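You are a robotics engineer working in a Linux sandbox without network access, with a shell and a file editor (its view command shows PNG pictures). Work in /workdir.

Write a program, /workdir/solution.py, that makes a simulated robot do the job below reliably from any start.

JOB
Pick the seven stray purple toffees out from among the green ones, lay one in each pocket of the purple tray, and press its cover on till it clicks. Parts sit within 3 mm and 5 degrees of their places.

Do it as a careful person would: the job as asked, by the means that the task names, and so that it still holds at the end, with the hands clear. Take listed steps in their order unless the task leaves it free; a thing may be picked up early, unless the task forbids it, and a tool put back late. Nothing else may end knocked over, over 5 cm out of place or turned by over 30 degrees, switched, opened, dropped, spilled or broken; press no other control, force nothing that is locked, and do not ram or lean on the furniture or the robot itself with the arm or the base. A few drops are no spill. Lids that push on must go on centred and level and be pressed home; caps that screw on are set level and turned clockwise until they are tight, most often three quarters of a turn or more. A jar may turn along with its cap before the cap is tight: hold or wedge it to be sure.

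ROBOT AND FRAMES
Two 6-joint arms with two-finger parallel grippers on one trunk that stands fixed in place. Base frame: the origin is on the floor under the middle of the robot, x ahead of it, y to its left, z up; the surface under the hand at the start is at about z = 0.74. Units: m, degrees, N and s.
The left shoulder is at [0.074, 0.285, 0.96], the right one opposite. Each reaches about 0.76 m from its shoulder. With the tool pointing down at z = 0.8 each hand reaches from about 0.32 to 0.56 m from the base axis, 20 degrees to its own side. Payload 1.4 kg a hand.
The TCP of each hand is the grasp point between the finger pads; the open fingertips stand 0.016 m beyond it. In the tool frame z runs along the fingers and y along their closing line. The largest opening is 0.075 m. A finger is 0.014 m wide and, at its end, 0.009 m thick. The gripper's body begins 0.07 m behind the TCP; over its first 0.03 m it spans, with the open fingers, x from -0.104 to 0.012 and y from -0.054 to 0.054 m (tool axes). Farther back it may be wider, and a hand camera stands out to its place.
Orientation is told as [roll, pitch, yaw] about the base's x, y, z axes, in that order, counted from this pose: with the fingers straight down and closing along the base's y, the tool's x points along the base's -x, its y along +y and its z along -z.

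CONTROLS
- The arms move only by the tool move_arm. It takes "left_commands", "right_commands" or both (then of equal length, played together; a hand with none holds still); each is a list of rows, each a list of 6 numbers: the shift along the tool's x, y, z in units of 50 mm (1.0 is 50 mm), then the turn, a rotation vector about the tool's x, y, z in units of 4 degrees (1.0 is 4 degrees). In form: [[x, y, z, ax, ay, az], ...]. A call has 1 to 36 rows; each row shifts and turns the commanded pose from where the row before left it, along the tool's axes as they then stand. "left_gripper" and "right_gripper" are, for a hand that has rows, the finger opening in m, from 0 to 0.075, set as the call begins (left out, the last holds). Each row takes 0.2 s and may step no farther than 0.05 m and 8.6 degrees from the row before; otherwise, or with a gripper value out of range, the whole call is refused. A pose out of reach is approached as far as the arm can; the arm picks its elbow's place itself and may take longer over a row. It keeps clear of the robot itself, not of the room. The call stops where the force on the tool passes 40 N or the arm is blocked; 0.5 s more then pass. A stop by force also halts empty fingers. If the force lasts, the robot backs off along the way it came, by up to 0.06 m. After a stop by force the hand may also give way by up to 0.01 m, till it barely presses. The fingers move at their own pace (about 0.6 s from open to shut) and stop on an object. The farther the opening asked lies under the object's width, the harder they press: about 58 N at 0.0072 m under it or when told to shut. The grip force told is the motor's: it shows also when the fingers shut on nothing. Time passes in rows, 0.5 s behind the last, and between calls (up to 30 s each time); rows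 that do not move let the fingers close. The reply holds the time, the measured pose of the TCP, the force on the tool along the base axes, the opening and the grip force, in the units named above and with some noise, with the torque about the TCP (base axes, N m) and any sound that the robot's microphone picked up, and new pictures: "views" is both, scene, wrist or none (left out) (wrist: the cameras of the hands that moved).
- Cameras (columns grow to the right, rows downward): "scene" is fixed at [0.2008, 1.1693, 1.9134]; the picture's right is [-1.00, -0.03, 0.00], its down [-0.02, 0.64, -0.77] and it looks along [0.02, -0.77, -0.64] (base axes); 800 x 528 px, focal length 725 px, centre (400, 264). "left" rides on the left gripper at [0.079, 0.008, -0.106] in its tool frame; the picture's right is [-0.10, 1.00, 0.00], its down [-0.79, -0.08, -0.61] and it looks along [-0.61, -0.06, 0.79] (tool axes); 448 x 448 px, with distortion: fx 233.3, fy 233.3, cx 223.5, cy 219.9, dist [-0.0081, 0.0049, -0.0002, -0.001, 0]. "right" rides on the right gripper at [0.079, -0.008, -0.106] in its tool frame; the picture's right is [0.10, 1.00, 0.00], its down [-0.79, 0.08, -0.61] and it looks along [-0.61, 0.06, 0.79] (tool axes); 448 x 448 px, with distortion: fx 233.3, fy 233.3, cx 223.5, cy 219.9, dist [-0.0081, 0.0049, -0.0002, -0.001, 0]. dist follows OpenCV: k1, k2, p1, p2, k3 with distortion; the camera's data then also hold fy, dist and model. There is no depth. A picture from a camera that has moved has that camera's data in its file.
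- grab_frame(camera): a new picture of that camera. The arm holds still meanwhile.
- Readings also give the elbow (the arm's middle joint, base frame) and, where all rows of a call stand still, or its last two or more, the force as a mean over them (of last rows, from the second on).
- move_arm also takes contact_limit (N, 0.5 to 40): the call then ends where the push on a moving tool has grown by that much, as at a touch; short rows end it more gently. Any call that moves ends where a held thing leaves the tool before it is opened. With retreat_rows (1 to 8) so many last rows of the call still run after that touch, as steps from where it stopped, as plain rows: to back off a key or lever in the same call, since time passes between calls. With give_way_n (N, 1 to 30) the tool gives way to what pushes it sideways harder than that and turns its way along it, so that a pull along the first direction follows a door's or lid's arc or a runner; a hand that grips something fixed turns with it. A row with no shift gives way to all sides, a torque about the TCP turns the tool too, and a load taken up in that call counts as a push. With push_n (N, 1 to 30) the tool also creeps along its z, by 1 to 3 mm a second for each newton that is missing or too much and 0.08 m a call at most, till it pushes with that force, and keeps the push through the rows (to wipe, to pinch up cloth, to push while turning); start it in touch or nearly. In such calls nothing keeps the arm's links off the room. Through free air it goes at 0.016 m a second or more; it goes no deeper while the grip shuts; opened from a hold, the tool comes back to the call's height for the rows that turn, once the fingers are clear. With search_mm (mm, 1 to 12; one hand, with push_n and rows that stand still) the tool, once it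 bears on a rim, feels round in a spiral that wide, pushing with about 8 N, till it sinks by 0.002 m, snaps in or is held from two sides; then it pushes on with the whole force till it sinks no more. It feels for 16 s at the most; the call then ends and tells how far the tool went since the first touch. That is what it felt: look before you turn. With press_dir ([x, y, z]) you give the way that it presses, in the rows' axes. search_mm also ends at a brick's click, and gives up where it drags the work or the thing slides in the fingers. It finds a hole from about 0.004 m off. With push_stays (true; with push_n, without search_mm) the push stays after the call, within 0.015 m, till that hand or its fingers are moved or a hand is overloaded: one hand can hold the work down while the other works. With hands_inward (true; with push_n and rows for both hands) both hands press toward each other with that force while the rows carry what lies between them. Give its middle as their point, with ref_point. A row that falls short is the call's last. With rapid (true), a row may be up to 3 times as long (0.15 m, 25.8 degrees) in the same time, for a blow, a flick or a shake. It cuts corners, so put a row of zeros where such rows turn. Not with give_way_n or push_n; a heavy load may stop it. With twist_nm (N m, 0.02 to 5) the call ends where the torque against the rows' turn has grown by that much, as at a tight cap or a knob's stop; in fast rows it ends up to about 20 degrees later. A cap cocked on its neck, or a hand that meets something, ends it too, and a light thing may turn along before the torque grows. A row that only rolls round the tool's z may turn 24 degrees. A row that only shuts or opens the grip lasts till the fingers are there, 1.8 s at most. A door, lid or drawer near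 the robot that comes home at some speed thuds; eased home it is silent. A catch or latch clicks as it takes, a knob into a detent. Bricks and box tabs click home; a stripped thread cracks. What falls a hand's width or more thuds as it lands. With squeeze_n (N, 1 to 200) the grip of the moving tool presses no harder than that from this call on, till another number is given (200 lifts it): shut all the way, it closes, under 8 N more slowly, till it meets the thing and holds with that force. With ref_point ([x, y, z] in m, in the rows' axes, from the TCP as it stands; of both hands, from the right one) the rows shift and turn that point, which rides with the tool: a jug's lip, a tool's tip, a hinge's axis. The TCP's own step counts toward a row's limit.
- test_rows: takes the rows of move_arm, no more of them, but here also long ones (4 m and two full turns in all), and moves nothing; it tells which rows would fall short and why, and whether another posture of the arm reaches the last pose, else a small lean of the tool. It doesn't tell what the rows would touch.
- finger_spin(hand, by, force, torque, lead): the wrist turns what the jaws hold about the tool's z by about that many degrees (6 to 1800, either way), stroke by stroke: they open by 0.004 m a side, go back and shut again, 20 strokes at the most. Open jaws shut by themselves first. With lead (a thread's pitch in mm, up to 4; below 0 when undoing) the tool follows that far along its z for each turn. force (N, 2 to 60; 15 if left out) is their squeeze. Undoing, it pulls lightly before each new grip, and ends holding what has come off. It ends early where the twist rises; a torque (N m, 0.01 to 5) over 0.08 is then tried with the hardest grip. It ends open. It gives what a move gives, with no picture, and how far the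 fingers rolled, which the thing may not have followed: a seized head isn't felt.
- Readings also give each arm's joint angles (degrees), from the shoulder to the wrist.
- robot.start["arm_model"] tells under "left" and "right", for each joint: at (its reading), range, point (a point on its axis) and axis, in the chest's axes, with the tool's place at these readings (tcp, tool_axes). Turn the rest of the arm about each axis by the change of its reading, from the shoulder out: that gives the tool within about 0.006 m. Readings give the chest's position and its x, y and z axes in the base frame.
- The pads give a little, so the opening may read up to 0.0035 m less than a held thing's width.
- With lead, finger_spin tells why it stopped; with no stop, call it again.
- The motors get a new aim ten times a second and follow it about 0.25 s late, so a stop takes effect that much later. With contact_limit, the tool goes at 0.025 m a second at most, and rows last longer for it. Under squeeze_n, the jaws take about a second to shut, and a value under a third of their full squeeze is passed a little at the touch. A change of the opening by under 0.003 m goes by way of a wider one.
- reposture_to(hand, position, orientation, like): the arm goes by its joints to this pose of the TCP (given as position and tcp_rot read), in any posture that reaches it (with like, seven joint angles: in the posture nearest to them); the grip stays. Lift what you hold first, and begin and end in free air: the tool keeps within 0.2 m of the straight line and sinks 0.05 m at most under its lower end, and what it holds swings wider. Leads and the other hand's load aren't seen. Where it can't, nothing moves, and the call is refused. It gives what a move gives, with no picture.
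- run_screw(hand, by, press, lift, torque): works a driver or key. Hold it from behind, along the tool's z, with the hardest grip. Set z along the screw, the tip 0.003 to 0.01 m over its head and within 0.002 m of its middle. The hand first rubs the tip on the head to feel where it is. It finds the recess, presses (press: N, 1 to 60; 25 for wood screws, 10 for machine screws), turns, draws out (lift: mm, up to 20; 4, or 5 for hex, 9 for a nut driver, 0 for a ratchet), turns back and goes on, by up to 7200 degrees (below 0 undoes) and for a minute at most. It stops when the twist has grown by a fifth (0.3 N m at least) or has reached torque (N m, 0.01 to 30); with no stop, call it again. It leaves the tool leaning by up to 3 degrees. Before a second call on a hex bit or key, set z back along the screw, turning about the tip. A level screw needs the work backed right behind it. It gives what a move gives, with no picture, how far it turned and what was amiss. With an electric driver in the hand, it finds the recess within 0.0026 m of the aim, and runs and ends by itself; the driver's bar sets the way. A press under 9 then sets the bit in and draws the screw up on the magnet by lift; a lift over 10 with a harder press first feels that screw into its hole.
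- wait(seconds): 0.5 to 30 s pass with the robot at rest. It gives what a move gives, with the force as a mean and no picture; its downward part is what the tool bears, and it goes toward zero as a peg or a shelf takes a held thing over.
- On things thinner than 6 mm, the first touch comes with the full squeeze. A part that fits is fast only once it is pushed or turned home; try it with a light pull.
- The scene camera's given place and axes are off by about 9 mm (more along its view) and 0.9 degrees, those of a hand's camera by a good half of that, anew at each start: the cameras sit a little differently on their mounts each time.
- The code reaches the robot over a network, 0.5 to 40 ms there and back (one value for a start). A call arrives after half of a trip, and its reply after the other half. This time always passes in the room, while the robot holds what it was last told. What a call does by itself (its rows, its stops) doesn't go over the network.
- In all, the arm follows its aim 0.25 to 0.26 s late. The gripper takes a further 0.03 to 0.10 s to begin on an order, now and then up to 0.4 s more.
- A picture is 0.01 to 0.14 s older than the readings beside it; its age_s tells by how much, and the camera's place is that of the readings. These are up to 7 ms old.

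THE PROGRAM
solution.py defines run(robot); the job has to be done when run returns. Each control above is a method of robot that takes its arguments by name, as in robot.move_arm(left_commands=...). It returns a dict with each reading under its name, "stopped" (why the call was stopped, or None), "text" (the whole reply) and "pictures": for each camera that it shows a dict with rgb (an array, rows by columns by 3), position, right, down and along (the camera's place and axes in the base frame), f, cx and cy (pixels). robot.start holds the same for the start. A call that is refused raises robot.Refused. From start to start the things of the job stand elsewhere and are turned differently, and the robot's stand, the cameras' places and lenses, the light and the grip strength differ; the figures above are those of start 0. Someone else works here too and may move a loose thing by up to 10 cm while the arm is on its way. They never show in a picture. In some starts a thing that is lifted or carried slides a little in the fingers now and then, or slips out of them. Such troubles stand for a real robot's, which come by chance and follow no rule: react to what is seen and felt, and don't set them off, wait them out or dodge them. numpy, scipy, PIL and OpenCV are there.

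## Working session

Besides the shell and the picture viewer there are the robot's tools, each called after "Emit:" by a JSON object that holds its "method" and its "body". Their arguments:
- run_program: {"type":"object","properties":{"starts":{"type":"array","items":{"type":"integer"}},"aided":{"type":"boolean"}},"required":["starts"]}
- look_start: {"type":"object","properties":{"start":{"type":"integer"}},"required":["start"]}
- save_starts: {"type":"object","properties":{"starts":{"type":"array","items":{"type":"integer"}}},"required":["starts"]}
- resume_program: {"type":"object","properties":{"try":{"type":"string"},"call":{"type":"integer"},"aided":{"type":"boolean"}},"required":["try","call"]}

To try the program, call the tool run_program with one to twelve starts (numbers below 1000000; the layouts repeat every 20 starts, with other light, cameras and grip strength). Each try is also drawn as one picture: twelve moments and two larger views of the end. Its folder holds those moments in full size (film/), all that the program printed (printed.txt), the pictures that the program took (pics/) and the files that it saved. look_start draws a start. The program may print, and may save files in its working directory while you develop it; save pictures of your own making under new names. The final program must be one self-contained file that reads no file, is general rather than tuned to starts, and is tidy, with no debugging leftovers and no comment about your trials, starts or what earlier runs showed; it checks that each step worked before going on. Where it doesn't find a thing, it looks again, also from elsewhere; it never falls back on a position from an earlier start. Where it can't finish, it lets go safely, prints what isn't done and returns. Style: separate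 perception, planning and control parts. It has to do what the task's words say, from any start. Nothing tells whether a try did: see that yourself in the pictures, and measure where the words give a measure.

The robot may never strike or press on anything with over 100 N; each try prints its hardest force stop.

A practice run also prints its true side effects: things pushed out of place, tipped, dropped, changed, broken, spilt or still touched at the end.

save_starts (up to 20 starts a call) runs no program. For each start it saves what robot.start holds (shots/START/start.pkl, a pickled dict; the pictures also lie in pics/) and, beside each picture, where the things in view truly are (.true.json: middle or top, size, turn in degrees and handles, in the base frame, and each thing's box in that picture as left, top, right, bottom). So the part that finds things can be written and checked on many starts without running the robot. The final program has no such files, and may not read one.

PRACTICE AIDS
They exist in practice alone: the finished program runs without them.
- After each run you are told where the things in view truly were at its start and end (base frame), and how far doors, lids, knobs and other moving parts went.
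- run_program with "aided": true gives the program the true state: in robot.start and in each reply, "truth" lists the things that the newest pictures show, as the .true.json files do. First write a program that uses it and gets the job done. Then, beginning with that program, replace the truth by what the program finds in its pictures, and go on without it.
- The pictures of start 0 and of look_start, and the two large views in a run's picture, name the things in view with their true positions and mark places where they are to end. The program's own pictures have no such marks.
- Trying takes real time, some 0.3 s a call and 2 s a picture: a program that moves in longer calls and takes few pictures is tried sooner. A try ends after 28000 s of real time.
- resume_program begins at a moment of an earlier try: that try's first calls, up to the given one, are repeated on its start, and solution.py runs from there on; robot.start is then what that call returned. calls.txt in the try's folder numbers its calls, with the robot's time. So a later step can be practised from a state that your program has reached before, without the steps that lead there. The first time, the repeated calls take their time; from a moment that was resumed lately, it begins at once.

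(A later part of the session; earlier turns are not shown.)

```bash
cd /workdir; cat dev/p2.py
```

```text
# ------------------------------------------------------------------ planning

LIFT = 64 * MM              # takes a toffee from the bin's floor over its rim
COVER_LIFT = 56 * MM        # takes the cover over the bin's rim
TIP_ABOVE_BASE = 3.5 * MM   # how far the fingertips stay above a toffee's underside
CAMERA_TO_BASE = 99 * MM    # how near a hand's camera may come to the axis of its arm's base
LEAST_ELBOW = 38 * DEG      # a straighter arm swings, and misjudges forces
RELEASE_OPENING, SLIDING_OPENING = 37 * MM, 12 * MM
HOOK_SLACK = 11 * MM        # how far short of an edge the fingers come down to draw it
LONGEST_TRAY_DRAW, LONGEST_BIN_DRAW = 32 * MM, 37 * MM      # how far they may be drawn out from under the plate

# The tool's pose in the thing's frame as it grips, and as it comes down, which is tilted next to a wall.
Grip = namedtuple("Grip", "tool entry opening cost")
Move = namedtuple("Move", "cost thing grip place")
Draw = namedtuple("Draw", "tool shift")
Pinch = namedtuple("Pinch", "tool opening firm")    # narrower than firm, it sits too high on a toffee's rounded back


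class Kinematics:
    """The arm's joints as the robot describes them."""

    def __init__(self, start, side):
        model = start["arm_model"][side]
        self.used = [i for i, axis in enumerate(model["axis"]) if np.any(axis)]
        chest = pose(np.array(start["chest axes"]).T, start["chest position"])
        self.at = np.array(model["at"])[self.used] * DEG
        self.limits = np.array(model["range"])[self.used] * DEG + (3 * DEG, -3 * DEG)
        self.limits[2, 0] = max(self.limits[2, 0], LEAST_ELBOW)
        self.points = transform(chest, np.array(model["point"])[self.used])
        axes = np.array(model["axis"])[self.used] @ chest[:3, :3].T
        self.axes = axes / np.linalg.norm(axes, axis=1)[:, None]
        self.tool = chest @ pose(orthonormal(np.array(model["tool_axes"]).T), model["tcp"])

    def bearing(self, pos):
        return np.arctan2(pos[1] - self.points[0, 1], pos[0] - self.points[0, 0])

    def distance(self, pos):
        return np.linalg.norm(pos[:2] - self.points[0, :2])

    def forward(self, joints):
        frame, points, axes = np.eye(4), [], []
        for turn, point, axis in zip(rotation(self.axes * (joints - self.at)[:, None]), self.points, self.axes):
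            points.append(transform(frame, point))
            axes.append(frame[:3, :3] @ axis)
            frame = frame @ pose(turn, point - turn @ point)
        frame = frame @ self.tool
        return frame, np.vstack([np.cross(axes, frame[:3, 3] - points).T, np.transpose(axes)])

    def solve(self, goal):
        """Joint angles that reach the goal with some room to spare, or None."""
        bearing = self.bearing(goal[:3, 3])
        roll = wrap(bearing - yaw_of(goal @ pose(FINGERS_DOWN)))
        if abs(roll) > np.abs(self.limits[5]).max() + 15 * DEG:
            return None
        joints = np.array([bearing * np.sign(self.axes[0, 2]), 0.6, 1.7, 0.9, np.pi / 2,
                           roll * np.sign(self.axes[5] @ self.tool[:3, 2])])
        weight = np.array([1, 1, 1, 0.2, 0.2, 0.2])
        for _ in range(14):
            joints = np.clip(joints, *self.limits.T)
            frame, jac = self.forward(joints)
            error, jac = weight * gap(frame, goal), jac * weight[:, None]
            if np.linalg.norm(error) < 2e-5:
                return joints
            step = np.linalg.solve(jac.T @ jac + 1e-5 * np.eye(6), jac.T @ error)
            joints = joints + step * min(1, 0.5 / np.abs(step).max())
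        return None


def body_points(tool, opening):
    """The outer corners of the gripper and its camera."""
    jaw = opening / 2 / MM
    corners = ((7, jaw + 18, 0), (12, max(jaw + 26, 35), -70), (-60, max(jaw + 26, 45), -70), (-104, 36, -70),
               (29, 10, -90), (88, 15, -100), (95, 15, -112), (101, 15, -124))
    return transform(tool, np.array([(x, side * y, z) for side in (-1, 1) for x, y, z in corners]) * MM)


def clears_plate(tool, opening):
    """Whether the hand keeps clear of the robot's own plate, with some room for steering."""
    corners = body_points(tool, opening)
    return not np.any((corners[:, 0] < PLATE_X + 7 * MM) & (corners[:, 2] < PLATE_Z + 4 * MM))


def grip_on(heading, lean, tip_height, along=0.0):
    """The tool's pose in a thing's frame, along being towards the side away from the camera.

    tip_height is how far the fingers' lowest corner stays above the thing's origin.
    """
    drop = FINGER_REACH * np.cos(lean) + FINGER_HALF_WIDTH * abs(np.sin(lean))
    offset = along - 10 * MM * np.sin(lean)
    return tool_pose((offset * np.cos(heading), offset * np.sin(heading), tip_height + drop), heading, lean)


FINGER_EDGES = np.array([(x, y, z) for first, last, thickness, z in FINGER_STEPS
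                         for x in np.linspace(first, last, (last - first) // 7 + 1) for y in (0, thickness)]) * MM


def finger_points(tool, opening):
    """Points on the fingers' edges."""
    one = FINGER_EDGES + (0, opening / 2, 0)
    return transform(tool, np.vstack([one, one * (1, -1, 1)]))


def entries(heading, lean, along):
    """One grip on a toffee with all the ways to come down to it: narrower, or tilted about the lower fingertip."""
    tool = grip_on(heading * DEG, lean * DEG, TIP_ABOVE_BASE - TOFFEE_HALF[2], along * MM)
    cost = 0.2 * abs(lean + 8) + 0.3 * max(lean - 8, 0) + 0.6 * max(lean - 16, 0) + 0.15 * abs(along)
    grips = []
    for tilt, (opening, tightness) in product((0, 5, -5, 9, -9, 14, -14), ((42, 0), (38, 2), (35.5, 5))):
        pivot = pose(pos=(0, np.sign(tilt) * opening / 2 * MM, FINGER_REACH))
        entry = tool @ pivot @ pose(rotation([tilt * DEG, 0, 0])) @ inverse(pivot)
        lowest = finger_points(entry, opening * MM)[:, 2].min() + TOFFEE_HALF[2]
        entry = shifted(entry, z=max(2 * MM - lowest, 0)) if tilt else tool
        grips.append(Grip(tool, entry, opening * MM, cost + tightness + 0.35 * abs(tilt) + (tilt != 0)))
    return grips


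GRIPS = [entries(*choice) for choice in product((90, -90), (-10, -5, -15, 0, 8, 16, 24), (0, -5, 5, -10, 10, -15, 15))]
GRIP_FINGERS = np.array([[finger_points(grip.entry, grip.opening) for grip in row] for row in GRIPS])
GRIP_COSTS = np.array([[grip.cost for grip in row] for row in GRIPS])


def ranked_grips(toffee, surroundings, wanted_room=5 * MM):
    """Grips whose fingers fit between walls and neighbours, best first. A neighbour gives way to a light touch."""
    fingers = transform(toffee, GRIP_FINGERS)
    wall, neighbour = surroundings.from_walls(fingers), surroundings.from_toffees(fingers) + 2 * MM
    costs = GRIP_COSTS + (2 * np.maximum(wanted_room - wall, 0) + 1.5 * np.maximum(wanted_room - neighbour, 0)) / MM
    costs[np.minimum(wall, neighbour) < 0.5 * MM] = np.inf
    grips = [row[cost.argmin()]._replace(cost=cost.min()) for row, cost in zip(GRIPS, costs) if cost.min() < np.inf]
    return sorted((grip for grip in grips if surroundings.clears_stand(body_points(toffee @ grip.entry, grip.opening))),
                  key=lambda grip: grip.cost)


def can_take(hand, toffee, grip):
    return hand.can_work_at(toffee @ grip.entry, grip.opening) and (
        grip.entry is grip.tool or hand.can_work_at(toffee @ grip.tool, 35 * MM))


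def can_grip(hand, toffee):
    """Whether the hand could grip the toffee if it lay alone."""
    return any(can_take(hand, toffee, row[0]) for row in GRIPS)


def ranked_places(hand, tool, places):
    """The places (cost, pose), turned either way, best first. A camera near the plate or facing it costs more."""
    def awkward(goal):
        return 0.6 * max(8 * MM - hand.past_plate(goal), 0) / MM + abs(yaw_of(goal @ pose(FINGERS_DOWN))) / (90 * DEG)

    ways = [(cost + awkward(way @ tool), way) for cost, place in places for way in both_ways(place)]
    return sorted(ways, key=lambda pair: pair[0])


def plan_move(hand, toffee, grips, places, has_room=lambda tool: True):
    """The cheapest way to take the toffee to one of the places, which are given as (cost, pose); or None."""
    best, least = None, np.inf
    for grip in sorted(grips, key=lambda grip: grip.cost):
        ways = ranked_places(hand, grip.tool, places) if grip.cost < least else []
        if ways and grip.cost + ways[0][0] < least and can_take(hand, toffee, grip):
            for cost, way in ways:
                goal = way @ grip.tool
                if grip.cost + cost < least and has_room(goal) and hand.can_work_at(goal, RELEASE_OPENING):
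                    best, least = Move(grip.cost + cost, toffee, grip, way), grip.cost + cost
    return best


def best_place(hand, tool, places, opening):
    """The cheapest of the places that the hand can take its load to, or None."""
    for _, way in ranked_places(hand, tool, places):
        if hand.reaches(way @ tool, opening) and hand.past_plate(way @ tool) > -10 * MM:
            return way
    return None


# Points on what a toffee covers, and on what it covers together with the fingers.
TOFFEE_FOOT = with_z(np.vstack([rectangle_points(TOFFEE_HALF[:2], 6 * MM, 1 * MM)[0], (0, 0), (0, 0.015), (0, -0.015)]))
LAYING_ROOM = np.vstack([TOFFEE_FOOT, with_z(rectangle_points(np.array([30, 14]) * MM, 7 * MM, 0)[0])])


def clear_places(surroundings, taker, takers_bin, pockets):
    """Places in the bin, in its frame, from which the taker can bring a toffee to a pocket; as (cost, pose)."""
    spots = np.array(list(product(range(-110, 111, 5), range(-85, 91, 5), (0,)))) * MM
    scored = []
    for yaw in np.arange(0, 180, 15) * DEG:
        place = flat_pose(0, 0, LYING_Z - TABLE_Z, yaw)
        rooms = surroundings.room(transform(surroundings.bin, transform(place, LAYING_ROOM) + spots[:, None]))
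        for spot, room in zip(spots[rooms > 0], rooms[rooms > 0]):
            distance = taker.arm.distance(transform(takers_bin, spot))
            scored.append((min(room, 12 * MM) - 0.03 * distance, shifted(place, *spot)))
    tried, places = [], []
    for _, place in sorted(scored, key=lambda pair: -pair[0]):
        if len(tried) < 14 and not any(coincide(place, other, 25.5 * MM, 40 * DEG) for other in tried):
            tried.append(place)
            grips = ranked_grips(surroundings.bin @ place, surroundings, 8 * MM)
            moves = [plan_move(taker, shifted(takers_bin @ place, x, y), grips, pockets)
                     for x, y in ((-0.008, 0), (0.008, 0.008))]
            if None not in moves:
                cramped = 8 * MM - surroundings.room(transform(surroundings.bin @ place, LAYING_ROOM))
                places.append((max(move.cost for move in moves) + max(cramped / MM, 0), place))
    return places


def roomiest_place_near(place, surroundings):
    shifts = np.array(list(product(range(-16, 17, 2), range(-16, 17, 2), (0,)))) * MM
    rooms = np.minimum(surroundings.room(transform(place, LAYING_ROOM) + shifts[:, None]), 10 * MM)
    best = np.argmax(rooms - 0.15 * np.linalg.norm(shifts, axis=1))
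    dbg('roomiest', shifts[best] / MM, rooms[best] / MM, rooms[len(rooms) // 2] / MM)
    return shifted(place, *shifts[best]) if rooms[best] > 0 else place


def presses_on(hand, toffee):
    """The poses in which the hand can set its fingertips on the toffee's back."""
    presses = [toffee @ grip_on(heading * DEG, lean * DEG, TOFFEE_HALF[2])
               for lean, heading in product((-10, 0, 10, 20), (0, 180, 90, -90))]
    return [press for press in presses
            if hand.reaches(press, SLIDING_OPENING) and hand.reaches(shifted(press, z=LIFT), SLIDING_OPENING)]


def grip_cost(toffee, surroundings, grippers, most=np.inf):
    """The cost of the best grip that one of the grippers can take on the toffee, but no more than most."""
    for grip in ranked_grips(toffee, surroundings, 7 * MM):
        if grip.cost < most and any(can_take(gripper, shifted(toffee, x=-4 * MM), grip) for gripper in grippers):
            return grip.cost
    return most


def plan_slide(hand, surroundings, grippers, most):
    """A press on a toffee and a shift to where one of the grippers can take it, for less than most; or None."""
    def has_room(press):
        return (surroundings.from_walls(finger_points(press, SLIDING_OPENING)) > 1 * MM
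                and surroundings.clears_stand(body_points(press, SLIDING_OPENING)))

    toffee, shifts = surroundings.toffee, []
    foot = transform(toffee, TOFFEE_FOOT)
    for shift in np.array(list(product(range(-42, 43, 7), range(-42, 43, 7), (0,)))) * MM:
        swept = foot + shift * np.array([0.33, 0.66, 1])[:, None, None]
        pushed = -surroundings.from_toffees(swept).min()
        if pushed < 8 * MM and surroundings.from_walls(swept[-1]) > 2 * MM and np.linalg.norm(shift) > 9 * MM:
            shifts.append((0.15 * np.linalg.norm(shift) / MM + max(pushed / MM + 2, 0), *shift[:2]))
    presses = [press for press in presses_on(hand, toffee)
               if has_room(press) and surroundings.from_toffees(finger_points(press, SLIDING_OPENING)) > -1.5 * MM]
    best = None
    for cost, x, y in sorted(shifts)[:40]:
        ends = (press for press in presses
                if has_room(shifted(press, x, y)) and hand.reaches(shifted(press, x, y), SLIDING_OPENING))
        press = next(ends, None) if cost < most else None
        if press is not None:
            total = cost + grip_cost(shifted(toffee, x, y), surroundings, grippers, most)
            if total < most:
                best, most = Draw(press, np.array([x, y])), total
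    return best


def clearance(frame, half, other, others_half):
    """The distance between two rectangles on the table."""
    border, others_border = (with_z(rectangle_points(size, 5 * MM, 0)[0]) for size in (half, others_half))
    return min(beyond(other, others_half, transform(frame, border)).min(),
               beyond(frame, half, transform(other, others_border)).min())


def free_run(frame, half, direction, wanted, cover):
    """How much of the wanted way a thing can be drawn before it meets the cover."""
    return next((way for way in np.arange(0, wanted, MM)
                 if clearance(shifted(frame, *direction * way), half, cover, COVER_HALF[:2]) < 5 * MM), wanted)


def plan_tray_draw(hand, tray, pockets, cover, wanted):
    """The shut fingers in the middle one of these pockets, and the shift with which they draw the tray forward."""
    pocket = min(pockets, key=lambda pocket: abs(pocket[1, 3] - tray[1, 3]) - 0.3 * pocket[0, 3])
    pocket = max(both_ways(pocket), key=lambda way: way[0, 1])
    forward = pocket[:2, 1]
    way = free_run(tray, TRAY_HALF, forward, wanted, cover)
    along = POCKET_HALF[1] - FINGER_HALF_WIDTH - HOOK_SLACK
    for lean in (0, -5, -10):
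        tool = pocket @ grip_on(90 * DEG, lean * DEG, 3 * MM - TOFFEE_HALF[2], along)
        if way > 4 * MM and hand.can_work_at(tool, 0):
            return Draw(tool, forward * way)
    return None


def plan_bin_draw(hand, bin_pose, cover, wanted):
    """The shut fingers inside the bin's far wall, and the shift with which they draw it forward."""
    forward = bin_pose[:2, 1]
    way = free_run(bin_pose, BIN_HALF, forward, wanted, cover)
    for x, lean, heading in product((0, 0.03, -0.03), (0, 10, 20), (0, 180)):
        spot = bin_pose @ pose(pos=(x, BIN_HALF[1] - BIN_WALL - FINGER_STEPS[1][2] * MM - HOOK_SLACK, 0))
        tool = spot @ grip_on(heading * DEG, lean * DEG, 28 * MM, -10 * MM)
        farthest = shifted(tool, *forward * (way + 2 * HOOK_SLACK))
        if way > 4 * MM and hand.can_work_at(tool, 0, 40 * MM) and hand.reaches(farthest, 0):
            return Draw(tool, forward * way)
    return None


def plan_pinches(hand, toffee, by_the_ends):
    """Pinches on a seated toffee, in its frame, with the fingertips just over the deck; best first."""
    over_deck = DECK_H - POCKET_FLOOR_H - TOFFEE_HALF[2] + 1 * MM
    headings, opening, firm = ((0, 180), 68 * MM, 55 * MM) if by_the_ends else ((90, -90), 35.5 * MM, 29.6 * MM)
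    choices = ((-5, 0), (-10, 0), (0, 0), (-15, -2), (-20, -3), (-15, 3), (-20, 2), (-25, -2), (-25, 4), (8, 0))
    tools = [grip_on(heading * DEG, lean * DEG, over_deck, along * MM)
             for (lean, along), heading in product(choices, headings)]
    return [Pinch(tool, opening, firm) for tool in tools
            if hand.can_work_at(toffee @ tool, opening, 30 * MM) and hand.past_plate(toffee @ tool) > 3 * MM]


def viewpoint(hand, target, distance, turns=(0, 25, 50, -25, 75, -50), leans=(0, 10, 20, 30), rise=0.4):
    """A pose that shows the target clear of the fingers and of the plate, or None.

    turns are from the arm's own direction, in degrees like the leans; rise is the
    tangent of the angle by which the target lies above the picture's middle.
    """
    ray = np.array([0, -rise, 1]) / np.hypot(rise, 1)
    bearing = hand.arm.bearing(target)
    for turn, lean, farther in product(turns, leans, (0, 0.015, 0.03)):
        tool = tool_pose((0, 0, 0), bearing + np.sign(bearing) * turn * DEG, lean * DEG)
        tool[:3, 3] = target - transform(tool @ hand.eye.mount, ray * (distance + farther))
        camera = (tool @ hand.eye.mount)[:3, 3]
        past_plate = camera[0] + (target[0] - 0.035 - camera[0]) * (camera[2] - PLATE_Z) / (camera[2] - target[2])
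        if past_plate > PLATE_X and tool[2, 3] > target[2] + 0.074 and hand.reaches(tool, 42 * MM):
            return tool
    return None


COVER_RIM = underside(COVER_HALF * (1, 1, 0))


def overhang(points, cover):
    """How far the points stand out towards the walls, beyond the cover and the room that is known to be free."""
    rim = transform(cover, COVER_RIM)
    return max(points[:, 0].max() - max(FREE_X, *rim[:, 0]), min(FREE_Y, *rim[:, 1]) - points[:, 1].min(), 0)


def cover_grips(hand, cover, leans, headings, lift, spare):
    """The grips on the handle, across it or over its ends, that the arm can take with so much reach to spare."""
    outward = rotation([0, 0, hand.arm.bearing(cover[:3, 3])]) @ (spare, 0, 0)
    for lean, heading in product(leans, headings):
        tool = grip_on(heading * DEG, lean * DEG, 2 * COVER_HALF[2] + 4 * MM)
        opening = (36 if heading % 180 else 72) * MM
        if hand.can_work_at(shifted(cover @ tool, *outward), opening, lift):
            yield Grip(tool, tool, opening, overhang(body_points(cover @ tool, opening), cover))


def closing_grips(hand, cover, tray):
    """The grips across the handle with which the cover can be put on the tray."""
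    home = [(0, shifted(tray, z=COVER_HOME_H))]
    for spare in (20 * MM, 4 * MM):
        for grip in cover_grips(hand, cover, (-8, 0, 6, 12, 18, 24), (90, -90), COVER_LIFT, spare):
            if best_place(hand, grip.tool, home, grip.opening) is not None:
                yield grip


def plan_cover_relay(hand, cover, tray, bin_pose):
    """A short move of the cover over the bare table to where there is a grip for putting it on, or None."""
    def has_room(place, room):
        return (clearance(place, COVER_HALF[:2], tray, TRAY_HALF) > room
                and clearance(place, COVER_HALF[:2], bin_pose, BIN_HALF) > room
                and overhang(transform(place, COVER_RIM), cover) < 2 * MM)

    def can_close_from(place):
        return all(any(closing_grips(hand, shifted(place, *outward[:, 0] * off), tray)) for off in (15 * MM, -10 * MM))

    grips = sorted((grip for spare in (15 * MM, 0, -20 * MM) for headings in ((90, -90), (0, 180))
                    for grip in cover_grips(hand, cover, (0, 10, 20, 28, 36, 44), headings, 30 * MM, spare)),
                   key=lambda grip: grip.cost)
    outward = rotation([0, 0, hand.arm.bearing(cover[:3, 3])])
    ways = product((0, -30, -60, -90, -120, -150), (0, 30, -30, 60, -60), (0, 25, -25, 50, -50, 75, -75))
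    for out, aside, turn in sorted(ways, key=np.linalg.norm) if grips else ():
        way = np.r_[outward @ (out * MM, aside * MM, 0), 0, 0, turn * DEG]
        place = moved(cover, way)
        if (all(has_room(moved(cover, way * share), room) for share, room in ((0.33, 0), (0.66, 3 * MM), (1, 10 * MM)))
                and can_close_from(place)):
            for grip in grips:
                if hand.can_work_at(place @ grip.tool, grip.opening, 30 * MM):
                    return Move(0, cover, grip, place)
    return None


# ------------------------------------------------------------------- control

STILL = [0.0] * 6


class Setback(Exception):
    """A step didn't work; the job is taken up again from a new look."""


@dataclass
class Load:
    """What a hand carries."""

    tool: np.ndarray        # the tool's pose in the thing's frame
    taken_at: np.ndarray    # the tool's pose as it was read when it gripped
    first_print: np.ndarray = None      # a toffee's print as it looked then


def steps_to(start, end, step):
    """Evenly spaced poses on the straight way from start, which is left out, to end."""
    way = gap(start, end)
    count = int(max(np.linalg.norm(way[:3]) / step, np.linalg.norm(way[3:]) / (8 * DEG))) + 1
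    return [moved(start, way * (i + 1) / count) for i in range(count)]


class Hand:
    """Moves one arm, in poses as its eye believes them to be."""

    def __init__(self, robot, side):
        self.robot, self.side = robot, side
        self.arm = Kinematics(robot.start, side)
        self.reply = robot.start
        self.command = self.reading()
        self.eye = Eye(inverse(self.reading()) @ View(robot.start["pictures"][side]).pose)
        self.interrupted = False    # the last move was cut short
        self.adrift = False         # after such a move, the command is only roughly known
        self.sounds = []
        self.load = None

    def read(self, name):
        return self.reply[self.side + "_" + name]

    def reading(self):
        turn = Rotation.from_euler("xyz", self.read("tcp_rot"), degrees=True).as_matrix()
        return pose(turn @ FINGERS_DOWN, self.read("position"))

    def pose(self):
        return self.as_believed(self.reading())

    def holds(self):
        return self.read("width") > 8 * MM and self.read("grasp_force") > 4

    def as_believed(self, reading):
        return moved(reading, self.eye.offset(self.arm.bearing(reading[:3, 3])))

    def as_read(self, goal):
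        return moved(goal, -self.eye.offset(self.arm.bearing(goal[:3, 3])))

    def reaches(self, goal, opening):
        command = self.as_read(goal)
        return (clears_plate(command, opening) and not self.off_the_base(command).any()
                and self.arm.solve(command) is not None)

    def off_the_base(self, command):
        """The level shift that keeps the camera clear of the arm's own base."""
        out = (command @ self.eye.mount)[:2, 3] - self.arm.points[0, :2]
        return out * max(CAMERA_TO_BASE / np.linalg.norm(out) - 1, 0)

    def past_plate(self, goal):
        """How far the camera would stand out beyond the plate's edge; behind it, the plate hides the work."""
        return (goal @ self.eye.mount)[0, 3] - PLATE_X

    def can_work_at(self, goal, opening, lift=LIFT):
        return (self.past_plate(goal) > -3 * MM and self.reaches(goal, opening)
                and self.reaches(shifted(goal, z=lift), opening))

    def send(self, path, rest, **options):
        """Command the poses, then so many rows of rest. After a stop, the command is where the hand is."""
        steps = [inverse(before) @ after for before, after in zip([self.command] + path, path)]
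        rows = [np.r_[step[:3, 3] / 0.05, rotvec(step[:3, :3]) / (4 * DEG)].tolist() for step in steps]
        try:
            self.reply = self.robot.move_arm(**{self.side + "_commands": rows + [STILL] * rest}, **options)
        except self.robot.Refused as refusal:
            raise Setback(f"a move was refused: {refusal}") from refusal
        self.sounds.append(str(self.reply.get("heard", "")))
        if self.reply["stopped"] or any("out of reach" in key for key in self.reply):
            self.command, self.interrupted, self.adrift = self.reading(), True, True
        elif path:
            self.command = path[-1]

    def play(self, path, opening=None, rest=0, look=True, **options):
        """Run through the commanded poses, wait for the soft arm to stop swinging, then take a picture."""
        if opening is not None:
            options[self.side + "_gripper"] = float(np.clip(opening, 0, FULL_OPENING))
        self.interrupted = False
        self.send(path, rest, **options)
        for _ in range(5):
            before = self.reading()
            self.send([], 1, views="wrist" if look else "none")
            if np.linalg.norm(gap(before, self.reading())[:3]) < 0.7 * MM:
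                break
        if look:
            reading = self.reading()
            self.eye.take(self.reply["pictures"][self.side], reading, self.arm.bearing(reading[:3, 3]))

    def straight(self, command, step=0.035, **options):
        self.follow(steps_to(self.command, command, step), **options)

    def follow(self, path, **options):
        while len(path) > 30:
            self.play(path[:30], **dict(options, look=False))
            if self.interrupted:
                return self.play([], **dict(options, rest=1))
            path = path[30:]
        self.play(path, **options)

    def go(self, goal, **options):
        self.straight(self.as_read(goal), **options)

    def nudge(self, six, **options):
        """Move the command by so much, which also works off the joints' friction."""
        self.straight(moved(self.command, np.asarray(six, float)), **options)

    def rise(self, height, **options):
        self.straight(pose(self.command[:3, :3], self.command[:3, 3] * (1, 1, 0)
                           + (0, 0, self.reading()[2, 3] + height)), step=0.02, **options)

    def draw(self, shift, extra=0.0):
        """Move so far on the level against a friction that holds the soft arm back, then ease off."""
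        at_ease = gap(self.reading(), self.command)
        goal = shifted(self.reading(), *shift * (1 + extra / np.linalg.norm(shift)))
        for attempt in range(10):
            rest, strain = gap(self.reading(), goal), gap(moved(self.reading(), at_ease), self.command)
            dbg('draw', rest / ([MM] * 3 + [DEG] * 3), strain[:3] / MM)
            if rest[:2] @ shift < 3.5 * MM * np.linalg.norm(shift) or np.linalg.norm(strain[:3]) > 50 * MM:
                break
            self.nudge(rest * (1 if attempt == 0 else 0.6), step=0.005, look=False)
        self.straight(moved(self.reading(), at_ease), step=0.005, look=False)

    def grip(self, opening, rest=3, **options):
        self.play([], opening=opening, rest=rest, **options)

    def swing(self, goal, **options):
        """From free air, go by the joints, which keeps clear of their limits, and never dip below the ends."""
        if self.adrift:
            self.command, self.adrift = self.reading(), False
        command = self.as_read(goal)
        first = np.array(self.read("joint angles"))[self.arm.used] * DEG
        last = self.arm.solve(command)
        if last is None:
            return self.straight(command, **options)
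        lowest = min(self.command[2, 3], command[2, 3])
        fine = [self.arm.forward(first + (last - first) * share)[0] for share in np.linspace(0, 1, 21)]
        ways = np.array([gap(a, b) for a, b in zip(fine, fine[1:])])
        count = int(20 * max(np.linalg.norm(ways[:, :3], axis=1).max() / 0.033,
                             np.linalg.norm(ways[:, 3:], axis=1).max() / (7 * DEG))) + 1
        path = [self.arm.forward(first + (last - first) * i / count)[0] for i in range(1, count)]
        path = [shifted(frame, *1.3 * self.off_the_base(frame), max(lowest - frame[2, 3], 0)) for frame in path]
        legs = zip([self.command] + path, path + [command])
        self.follow([frame for start, end in legs for frame in steps_to(start, end, 0.045)], **options)

    def steer(self, aim, good_enough, tries=7):
        """Nudge towards the pose that aim() reads from the newest picture; True once it is there."""
        trailing = gap(self.reading(), self.command)[:3]
        for attempt in range(tries + 1):
            goal = aim()
            error = gap(self.pose(), goal)
            dbg('steer', error / ([MM] * 3 + [DEG] * 3))
            if good_enough(inverse(goal) @ self.pose()):
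                return True
            held_back = np.linalg.norm(gap(self.reading(), self.command)[:3] - trailing) > 12 * MM
            if attempt == tries or held_back or (attempt > 1 and self.interrupted):
                return False
            self.nudge(error * (1 if np.linalg.norm(error[:3]) > 4 * MM else 0.8), step=0.008)
```

```bash
cd /workdir; cat dev/p3.py | sed -n 1,400p
```

```text
# ------------------------------------------------------------------- the job

def within(x, y, z, turn):
    """A test for steer: the tool is no farther off than this along and about its own axes."""
    return lambda off: (np.abs(off[:3, 3]) < (x, y, z)).all() and np.linalg.norm(rotvec(off[:3, :3])) < turn


def check(condition, what):
    if not condition:
        raise Setback(what)


def need(found, what):
    check(found is not None, what)
    return found


class Job:
    """The steps of the job, each checked before the next."""

    LEFT_ENTRY = tool_pose((0.32, 0.15, 0.95), -30 * DEG, 10 * DEG)
    PARKED = {"left": tool_pose((0.28, 0.40, 0.98), 0), "right": tool_pose((0.32, -0.38, 0.95), 0)}
    TRAY_LOOKOUTS = [(0.28, -0.33), (0.3, -0.15), (0.43, -0.33), (0.3, -0.5), (0.43, -0.5)]

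    def __init__(self, robot):
        self.left, self.right = Hand(robot, "left"), Hand(robot, "right")
        self.active = self.left
        self.tray = None
        self.match_tray = match_tray
        self.empty = set()      # the numbers of the pockets that were seen to be empty
        self.seated = {}        # the poses of the toffees in the pockets, in the tray's frame, by their numbers
        self.wrapper = Wrapper()
        self.bins = {}          # the bin's pose as each hand saw it last
        self.tray_drawn, self.bin_drawn = 0.0, False
        self.loose = []         # the other purple toffees; their poses, like the next ones, are in the bin's frame
        self.tried = []         # a toffee's pose for each turn that it has had
        self.failed = []        # the poses of the tool in which grips failed

    # The hands

    def work_with(self, hand):
        """Get the other hand out of the way and this one ready."""
        if hand is not self.active:
            if self.active is self.left and self.left.pose()[2, 3] < 0.93:
                self.left.swing(self.LEFT_ENTRY, look=False)
            self.active.swing(self.PARKED[self.active.side], look=False)
            self.active = hand
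            if hand is self.left:
                hand.swing(self.LEFT_ENTRY, look=False)
        if not hand.eye.calibrated:
            self.calibrate(hand)
        return hand

    def calibrate(self, hand):
        """Find the fingertips against the bare table until two pictures agree."""
        inwards = 1 if hand is self.right else -1
        mounts = []
        for y, yaw, lean in ((0.2, 0, 20), (0.25, 10, 25), (0.15, 20, 20), (0.3, -15, 15), (0.1, 25, 25), (0.2, 35, 30),
                             (0.35, 0, 10), (0.3, -30, 20)):
            hand.swing(tool_pose((0.44, -inwards * y, 0.94), inwards * yaw * DEG, lean * DEG), opening=FULL_OPENING)
            mount = find_fingertips(hand.eye.view, hand.eye.mount, hand.read("width"))
            dbg('mount', None if mount is None else mount[:3, 3] / MM)
            if mount is None:
                continue
            for earlier in mounts:
                if np.linalg.norm(gap(earlier, mount)[:3]) < 1.2 * MM:
                    hand.eye.mount, hand.eye.calibrated = moved(earlier, gap(earlier, mount) / 2), True
                    return
            mounts.append(mount)
        raise Setback(f"the {hand.side} fingertips don't show clearly")

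    def check_hold(self, hand):
        """Make sure that the load is still there, and note how it sits in the fingers now."""
        check(hand.holds(), "the load slipped out")
        load, thing = hand.load, hand.pose() @ inverse(hand.load.tool)
        if load.first_print is None:
            thing = follow_held_cover(hand.eye, thing)
        elif hand.past_plate(hand.pose()) > -5 * MM:
            thing = follow_held_toffee(hand.eye, thing, load.first_print)
        load.tool = inverse(need(thing, "the load has shifted")) @ hand.pose()

    def release(self, hand):
        hand.grip(hand.read("width") + 6.5 * MM, look=False)
        hand.load = None
        hand.rise(LIFT, look=False)

    def set_down(self, hand, tool):
        """Lower the load from above this pose of the tool until it lies, and let go."""
        hand.go(shifted(tool, z=20 * MM), look=False)
        hand.nudge(gap(hand.pose(), shifted(tool, z=-1 * MM)), step=0.008, look=False)
        self.release(hand)

    def recover(self):
        """Put back what is held, and get the hand up out of the way."""
        hand = self.active
        if hand.holds() and hand.load is not None:
            taken_at = hand.as_believed(hand.load.taken_at)
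            if apart(hand.pose(), taken_at) > 12 * MM:
                hand.rise(max(taken_at[2, 3] + LIFT - hand.pose()[2, 3], 0), look=False)
                hand.swing(shifted(taken_at, z=COVER_LIFT if hand.load.first_print is None else LIFT), look=False)
            self.set_down(hand, taken_at)
        elif hand.holds():
            self.release(hand)
        hand.load = None
        if hand.pose()[2, 3] < 0.82:
            hand.rise(0.835 - hand.pose()[2, 3], look=False)

    # Looking

    def look_at(self, hand, target, distance, **options):
        """Take a picture of the target; False if there is no pose for it."""
        tool = viewpoint(self.work_with(hand), np.asarray(target), distance, **options)
        if tool is not None:
            hand.swing(tool, opening=None if hand.load else 4 * MM)
        return tool is not None

    def lookouts(self, near):
        """Spots all over the table, nearest first. They end at the tray, since a wall may stand close to its right."""
        spots = product((0.27, 0.42), self.tray[1, 3] + np.array([0, 0.15, 0.3, 0.45]))
        return sorted(spots, key=lambda spot: np.linalg.norm(spot - near))

    def locate_tray(self):
        spots = self.TRAY_LOOKOUTS if self.tray is None else [self.tray[:2, 3]] + self.lookouts(self.tray[:2, 3])[:3]
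        for x, y in spots:
            if self.look_at(self.right, (x, y, TABLE_Z), 0.3, leans=(-15, -5, 5, 15, 25)):
                tray = find_tray(self.right.eye, self.match_tray, (x, y), 0.2)
                if tray is not None:
                    self.tray = tray
                    return
        raise Setback("the tray is not to be seen")

    def follow_tray(self):
        """Bring the tray's pose up to date by the newest picture, which may be a close one."""
        self.tray = need(follow_tray(self.right.eye, self.match_tray, self.tray, close=True), "the tray has moved")

    def follow_seated(self, number):
        """Bring a seated toffee's pose up to date by the newest picture; False if it doesn't show."""
        seat, last_seen = self.tray @ SEATS[number], self.tray @ self.seated.get(number, SEATS[number])
        toffee = follow_seated_toffee(self.right.eye, self.wrapper, seat, last_seen)
        if toffee is not None:
            self.seated[number] = inverse(self.tray) @ toffee
            dbg('OFFSET', number, self.off_centre(number) / [MM, MM, DEG])
        return toffee is not None

    def judge_pocket(self, number):
        """Note what the newest picture shows in the pocket; False if that is unclear."""
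        if is_bare(self.right.eye, self.tray @ SEATS[number]):
            self.empty.add(number)
            self.seated.pop(number, None)
            return True
        self.empty.discard(number)
        return self.follow_seated(number)

    def is_seated(self, toffee):
        return any(coincide(self.right.eye.seen_at_height(toffee, other[2, 3]), other, 12 * MM, 20 * DEG)
                   for other in (self.tray @ seated for seated in self.seated.values()))

    def inspect_tray(self):
        """Look into every pocket, from elsewhere too if one is unclear. Returns the toffees loose on the tray."""
        if self.tray is None:
            self.locate_tray()
        unclear = list(range(len(SEATS)))
        for attempt, leans in enumerate(((-15, -10, -5, 0, 10), (-20, -15, -5, 5), (-5, 5, 15), (10, 20, 0))):
            target = self.tray @ SEATS[unclear[attempt % len(unclear)]] if len(unclear) < len(SEATS) else self.tray
            check(self.look_at(self.right, target[:3, 3], 0.245, leans=leans, rise=0.4), "the tray is out of reach")
            tray = follow_tray(self.right.eye, self.match_tray, self.tray)
            if tray is None:
                self.locate_tray()
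                continue
            self.tray = tray
            unclear = [number for number in unclear if not self.judge_pocket(number)]
            dbg('POCKETS', sorted(self.empty), sorted(self.seated), unclear)
            if not unclear:
                break
        self.seated = {number: toffee for number, toffee in self.seated.items() if number not in unclear}
        found = find_toffees(self.right.eye, self.wrapper, self.tray[:3, 3], 0.13, TABLE_Z + DECK_H + 4 * MM)
        return [toffee for toffee in found if not self.is_seated(toffee)]

    def pockets(self):
        """The empty pockets as (cost, pose). Those nearest the plate come first, since fewer grips suit them."""
        poses = sorted((self.tray @ SEATS[number] for number in self.empty), key=lambda pocket: pocket[0, 3])
        return [(80 * (pocket[0, 3] - poses[0][0, 3]), pocket) for pocket in poses]

    def note_toffees(self, found):
        for toffee in found:
            toffee = inverse(self.bins[self.right]) @ toffee
            self.loose = [other for other in self.loose if apart(other, toffee) > 25 * MM] + [toffee]

    def locate_bin(self):
        """Search for the bin, beginning where it was last seen or else beside the tray."""
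        likely = self.bins.get(self.right, shifted(self.tray, 0.06, 0.32))[:2, 3]
        for x, y in [likely - (0, 0.04)] + self.lookouts(likely):
            if self.look_at(self.right, (x, y, LYING_Z), 0.3, rise=0.25):
                guess = flat_pose(x, y + 0.04, TABLE_Z, -90 * DEG)
                found = find_bin(self.right.eye, guess, 0.15, 40 * DEG, three_walls_show)
                if found is not None:
                    self.bins[self.right] = found
                    return
        raise Setback("the bin is not to be seen")

    def bin_for(self, hand):
        return self.bins.get(hand, self.bins[self.right])

    def follow_bin(self, hand, reach=50 * MM):
        """Bring the bin's pose up to date by the hand's newest picture; False if too little of it shows."""
        found = find_bin(hand.eye, self.bin_for(hand), reach, 8 * DEG)
        if found is not None:
            self.bins[hand] = found
        return found is not None

    def survey(self, on_tray):
        """Look into the bin, then farther round, until as many loose toffees are known as there are pockets to fill."""
        def look_over(centre, reach):
            self.note_toffees(toffee for toffee in find_toffees(self.right.eye, self.wrapper, centre, reach)
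                              if beyond(self.tray, TRAY_HALF, toffee[:3, 3]) > 0)

        self.locate_bin()
        self.loose = []
        self.note_toffees(on_tray)
        middle = self.bins[self.right][:3, 3]
        in_bin = [transform(self.bins[self.right], (x, y, 0))[:2] for x, y in ((-0.07, 0), (0.08, 0.04), (0.08, -0.05))]
        between = (middle[:2] + self.tray[:2, 3]) / 2
        look_over(middle, 0.25)
        for x, y in in_bin + self.lookouts(between):
            if len(self.loose) + len(self.seated) >= len(SEATS):
                break
            if self.look_at(self.right, (x, y, LYING_Z), 0.28, rise=0.33):
                look_over(np.array([x, y]), 0.22)
        check(self.loose, "no more purple toffees are to be seen")

    def examine(self, hand, toffee):
        """A close look at a loose toffee and the room round it."""
        check(self.look_at(hand, (self.bin_for(hand) @ toffee)[:3, 3], 0.2, rise=0.36), "a toffee is out of reach")
        if beyond(np.eye(4), BIN_HALF, toffee[:3, 3]) < 0.06:
            self.follow_bin(hand)
        toffee = self.bin_for(hand) @ toffee
        found = find_toffees(hand.eye, self.wrapper, toffee[:3, 3], 45 * MM, toffee[2, 3])
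        check(found, "a toffee is gone")
        toffee = flattened(min(found, key=lambda other: apart(other, toffee)))
        self.wrapper.learn(hand.eye, toffee)
        return Surroundings(hand.eye, self.bin_for(hand), self.tray, toffee[:3, 3], 0.11, toffee)

    def failed_near(self, toffee):
        return [tool for tool in self.failed if apart(tool, toffee) < 40 * MM]

    def plan(self, hand, toffee, places, most, **options):
        """Examine the toffee and plan its move, shunning the grips that failed; None if it costs too much."""
        def failures(grip):
            return sum(np.linalg.norm(gap(seen.toffee @ grip.entry, tool)[3:]) < 7 * DEG for tool in failed)

        seen = self.examine(hand, toffee)
        failed = [seen.bin @ tool for tool in self.failed_near(toffee)]
        grips = [grip._replace(cost=grip.cost + 5 * failures(grip))
                 for grip in ranked_grips(seen.toffee, seen, (5 + 2 * len(failed)) * MM)]
        move = plan_move(hand, seen.toffee, grips, places, **options)
        dbg('plan', hand.side, len(grips), most, None if move is None else f"cost {move.cost:.1f} grip {move.grip.cost:.1f} w {move.grip.opening} lean {np.arcsin(-move.grip.tool[2, 0]) / DEG:.0f} tilt {rotvec(move.grip.tool[:3, :3].T @ move.grip.entry[:3, :3])[0] / DEG:.0f} wall {seen.from_walls(finger_points(seen.toffee @ move.grip.entry, move.grip.opening)) / MM:.1f} nb {seen.from_toffees(finger_points(seen.toffee @ move.grip.entry, move.grip.opening)) / MM:.1f}")
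        return None if move is None or move.cost > most + 4 * len(failed) else move

    # Making room under the plate

    def draw_tray(self, draw):
        hand, hook = self.right, inverse(self.tray) @ draw.tool

        def aim(height):
            self.follow_tray()
            return shifted(self.tray @ hook, z=height)

        hand.swing(shifted(draw.tool, z=50 * MM), opening=2 * MM)
        hand.go(aim(15 * MM), step=0.015)
        check(hand.steer(lambda: aim(0), within(4 * MM, 4 * MM, 1.5 * MM, 3 * DEG)),
              "the fingers don't get into a pocket")
        hand.draw(draw.shift, HOOK_SLACK)
        hand.rise(LIFT, look=False)
        self.tray = shifted(self.tray, *draw.shift)

    def draw_tray_out(self):
        """While empty pockets lie so near the plate that the camera can't see into them, draw the tray forward."""
        for _ in range(3):
            before, pockets = self.tray, [pocket for _, pocket in self.pockets()]
            room = pockets[0][0, 3] - PLATE_X if pockets else np.inf
            wanted = max(min(70 * MM - room, LONGEST_TRAY_DRAW - self.tray_drawn), 46 * MM - room)
            needed = room < 57 * MM and wanted > 6 * MM
            draw = needed and plan_tray_draw(self.right, before, pockets, self.locate_cover(), wanted)
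            dbg('tray draw', room / MM, draw and draw.shift / MM)
            if not draw:
                return
            self.draw_tray(draw)
            self.inspect_tray()
            self.tray_drawn += apart(before, self.tray)

    def draw_bin_out(self):
        """If toffees lie so near the plate that no hand can grip them, draw the bin forward."""
        toffees = [self.bins[self.right] @ toffee for toffee in self.loose
                   if beyond(np.eye(4), BIN_HALF, toffee[:3, 3]) < 0]
        hidden = [toffee[0, 3] for toffee in toffees if toffee[0, 3] < PLATE_X + 65 * MM
                  and not any(can_grip(hand, shifted(toffee, x=-4 * MM)) for hand in (self.right, self.left))]
        if self.bin_drawn or not hidden:
            return
        cover, wanted = self.locate_cover(), min(PLATE_X + 70 * MM - min(hidden), LONGEST_BIN_DRAW)
        for hand in (self.right, self.left):
            if plan_bin_draw(hand, self.bin_for(hand), cover, wanted) is not None:
                self.look_into_bin(hand)
                draw = need(plan_bin_draw(hand, self.bins[hand], cover, wanted), "the bin has moved")
                dbg('bin draw', hand.side, draw.shift / MM)
                hand.swing(shifted(draw.tool, z=50 * MM), opening=2 * MM, look=False)
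                hand.go(shifted(draw.tool, z=10 * MM), step=0.01, look=False)
                hand.nudge(gap(hand.pose(), draw.tool), step=0.005, look=False)
                self.bin_drawn = True
                hand.draw(draw.shift, HOOK_SLACK)
                hand.rise(50 * MM, look=False)
                self.bins = {hand: shifted(seen, *draw.shift) for hand, seen in self.bins.items()}
                return

    def look_into_bin(self, hand):
        """What the hand sees in the whole bin."""
        middle = transform(self.bin_for(hand), (0.02, 0, LYING_Z - TABLE_Z))
        check(self.look_at(hand, middle, 0.27, rise=0.42) and self.follow_bin(hand, 90 * MM), "the bin has moved")
        return Surroundings(hand.eye, self.bins[hand], self.tray, middle, 0.17)

    # Toffees

    def pick(self, hand, move):
        """Take the toffee and lift it."""
        def aim(tool, height):
            nonlocal toffee
            toffee = flattened(need(follow_toffee(hand.eye, self.wrapper, toffee), "a toffee is gone"))
            return shifted(toffee @ tool, z=height)

        def reach_down(tool):
            if not hand.steer(lambda: aim(tool, 0), within(4 * MM, 2 * slack, 2 * MM, 4 * DEG), tries=3):
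                check(gap(toffee @ tool, hand.pose())[2] < 3.5 * MM, "the fingers met something")

        toffee, grip = move.thing, move.grip
        self.failed.append(inverse(self.bin_for(hand)) @ toffee @ grip.entry)
        slack = (grip.opening - 2 * TOFFEE_HALF[0]) / 4
        lined_up = within(3 * MM, min(slack, 1.8 * MM), 3 * MM, 2.5 * DEG)
        hand.swing(shifted(toffee @ grip.entry, z=LIFT), opening=grip.opening)
        hand.go(aim(grip.entry, 25 * MM), step=0.015)
        check(hand.steer(lambda: aim(grip.entry, 19 * MM), lined_up), "the hand won't settle")
        hand.steer(lambda: aim(grip.entry, 9 * MM), lined_up, tries=3)
        reach_down(grip.entry)
        if grip.entry is not grip.tool:
            halfway = moved(grip.entry, gap(grip.entry, grip.tool) / 2)
            hand.steer(lambda: aim(halfway, 0), lined_up, tries=2)
            hand.grip(34.5 * MM, rest=1, look=False)
            hand.nudge(gap(hand.pose(), toffee @ grip.tool), step=0.004)
            reach_down(grip.tool)
        hand.grip(0, rest=6, squeeze_n=20)
        check(hand.holds() and abs(hand.read("width") - 2 * TOFFEE_HALF[0]) < 3.5 * MM, "the grip missed")
        toffee = need(follow_toffee(hand.eye, self.wrapper, toffee), "the grip missed")
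        hand.load = Load(inverse(toffee) @ hand.pose(), hand.reading(), wrapper_print(hand.eye, toffee))
        self.wrapper.learn(hand.eye, toffee)
        dbg('grip', hand.load.tool[:3, 3] / MM, 'planned', grip.tool[:3, 3] / MM)
        hand.rise(LIFT + 4 * MM)
        self.check_hold(hand)
        toffee = measure_held_toffee(hand.eye, hand.pose() @ inverse(hand.load.tool))
        hand.load.tool, hand.load.first_print = inverse(toffee) @ hand.pose(), wrapper_print(hand.eye, toffee)

    def note_success(self):
        """The last grip has got its toffee to where it was to go."""
        spot = self.failed.pop()
        self.tried = [other for other in self.tried if apart(other, spot) > 40 * MM]

    def aim_at_tray(self, place, height):
        """The right hand's pose that has its load this high above a place on the tray, by the newest picture."""
        self.check_hold(self.right)
        self.follow_tray()
        return shifted(self.tray @ place @ self.right.load.tool, z=height)

    def misfit(self, place, points):
        """How far these points of the right hand's load are from where they belong on the tray."""
        load = self.right.pose() @ inverse(self.right.load.tool)
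        return transform(inverse(self.tray @ place) @ load, points) - points

    def deliver(self, step):
        """Do a step that takes the load to the tray; while the load is still held, look for the tray and try again."""
        for _ in range(2):
            try:
                return step()
            except Setback as setback:
                check(self.right.holds(), str(setback))
                print("Trying again:", setback)
                self.right.rise(max(0.835 - self.right.pose()[2, 3], 0), look=False)
                self.locate_tray()
        return step()

    def put_in_pocket(self):
        """Hold the toffee level over a pocket with the fingertips just clear of the deck, and let go."""
        hand, load = self.right, self.right.load
        pocket = need(best_place(hand, load.tool, self.pockets(), RELEASE_OPENING), "no empty pocket is within reach")
        place = inverse(self.tray) @ pocket
        number = min(self.empty, key=lambda number: apart(SEATS[number], place))

        def aim(extra=0.0):
            tool = self.aim_at_tray(place, 0)
            lowest = finger_points(tool, 2 * TOFFEE_HALF[0])[:, 2].min()
            return shifted(tool, z=max(TABLE_Z + DECK_H + 2 * MM - lowest, 2 * MM) + extra)
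```

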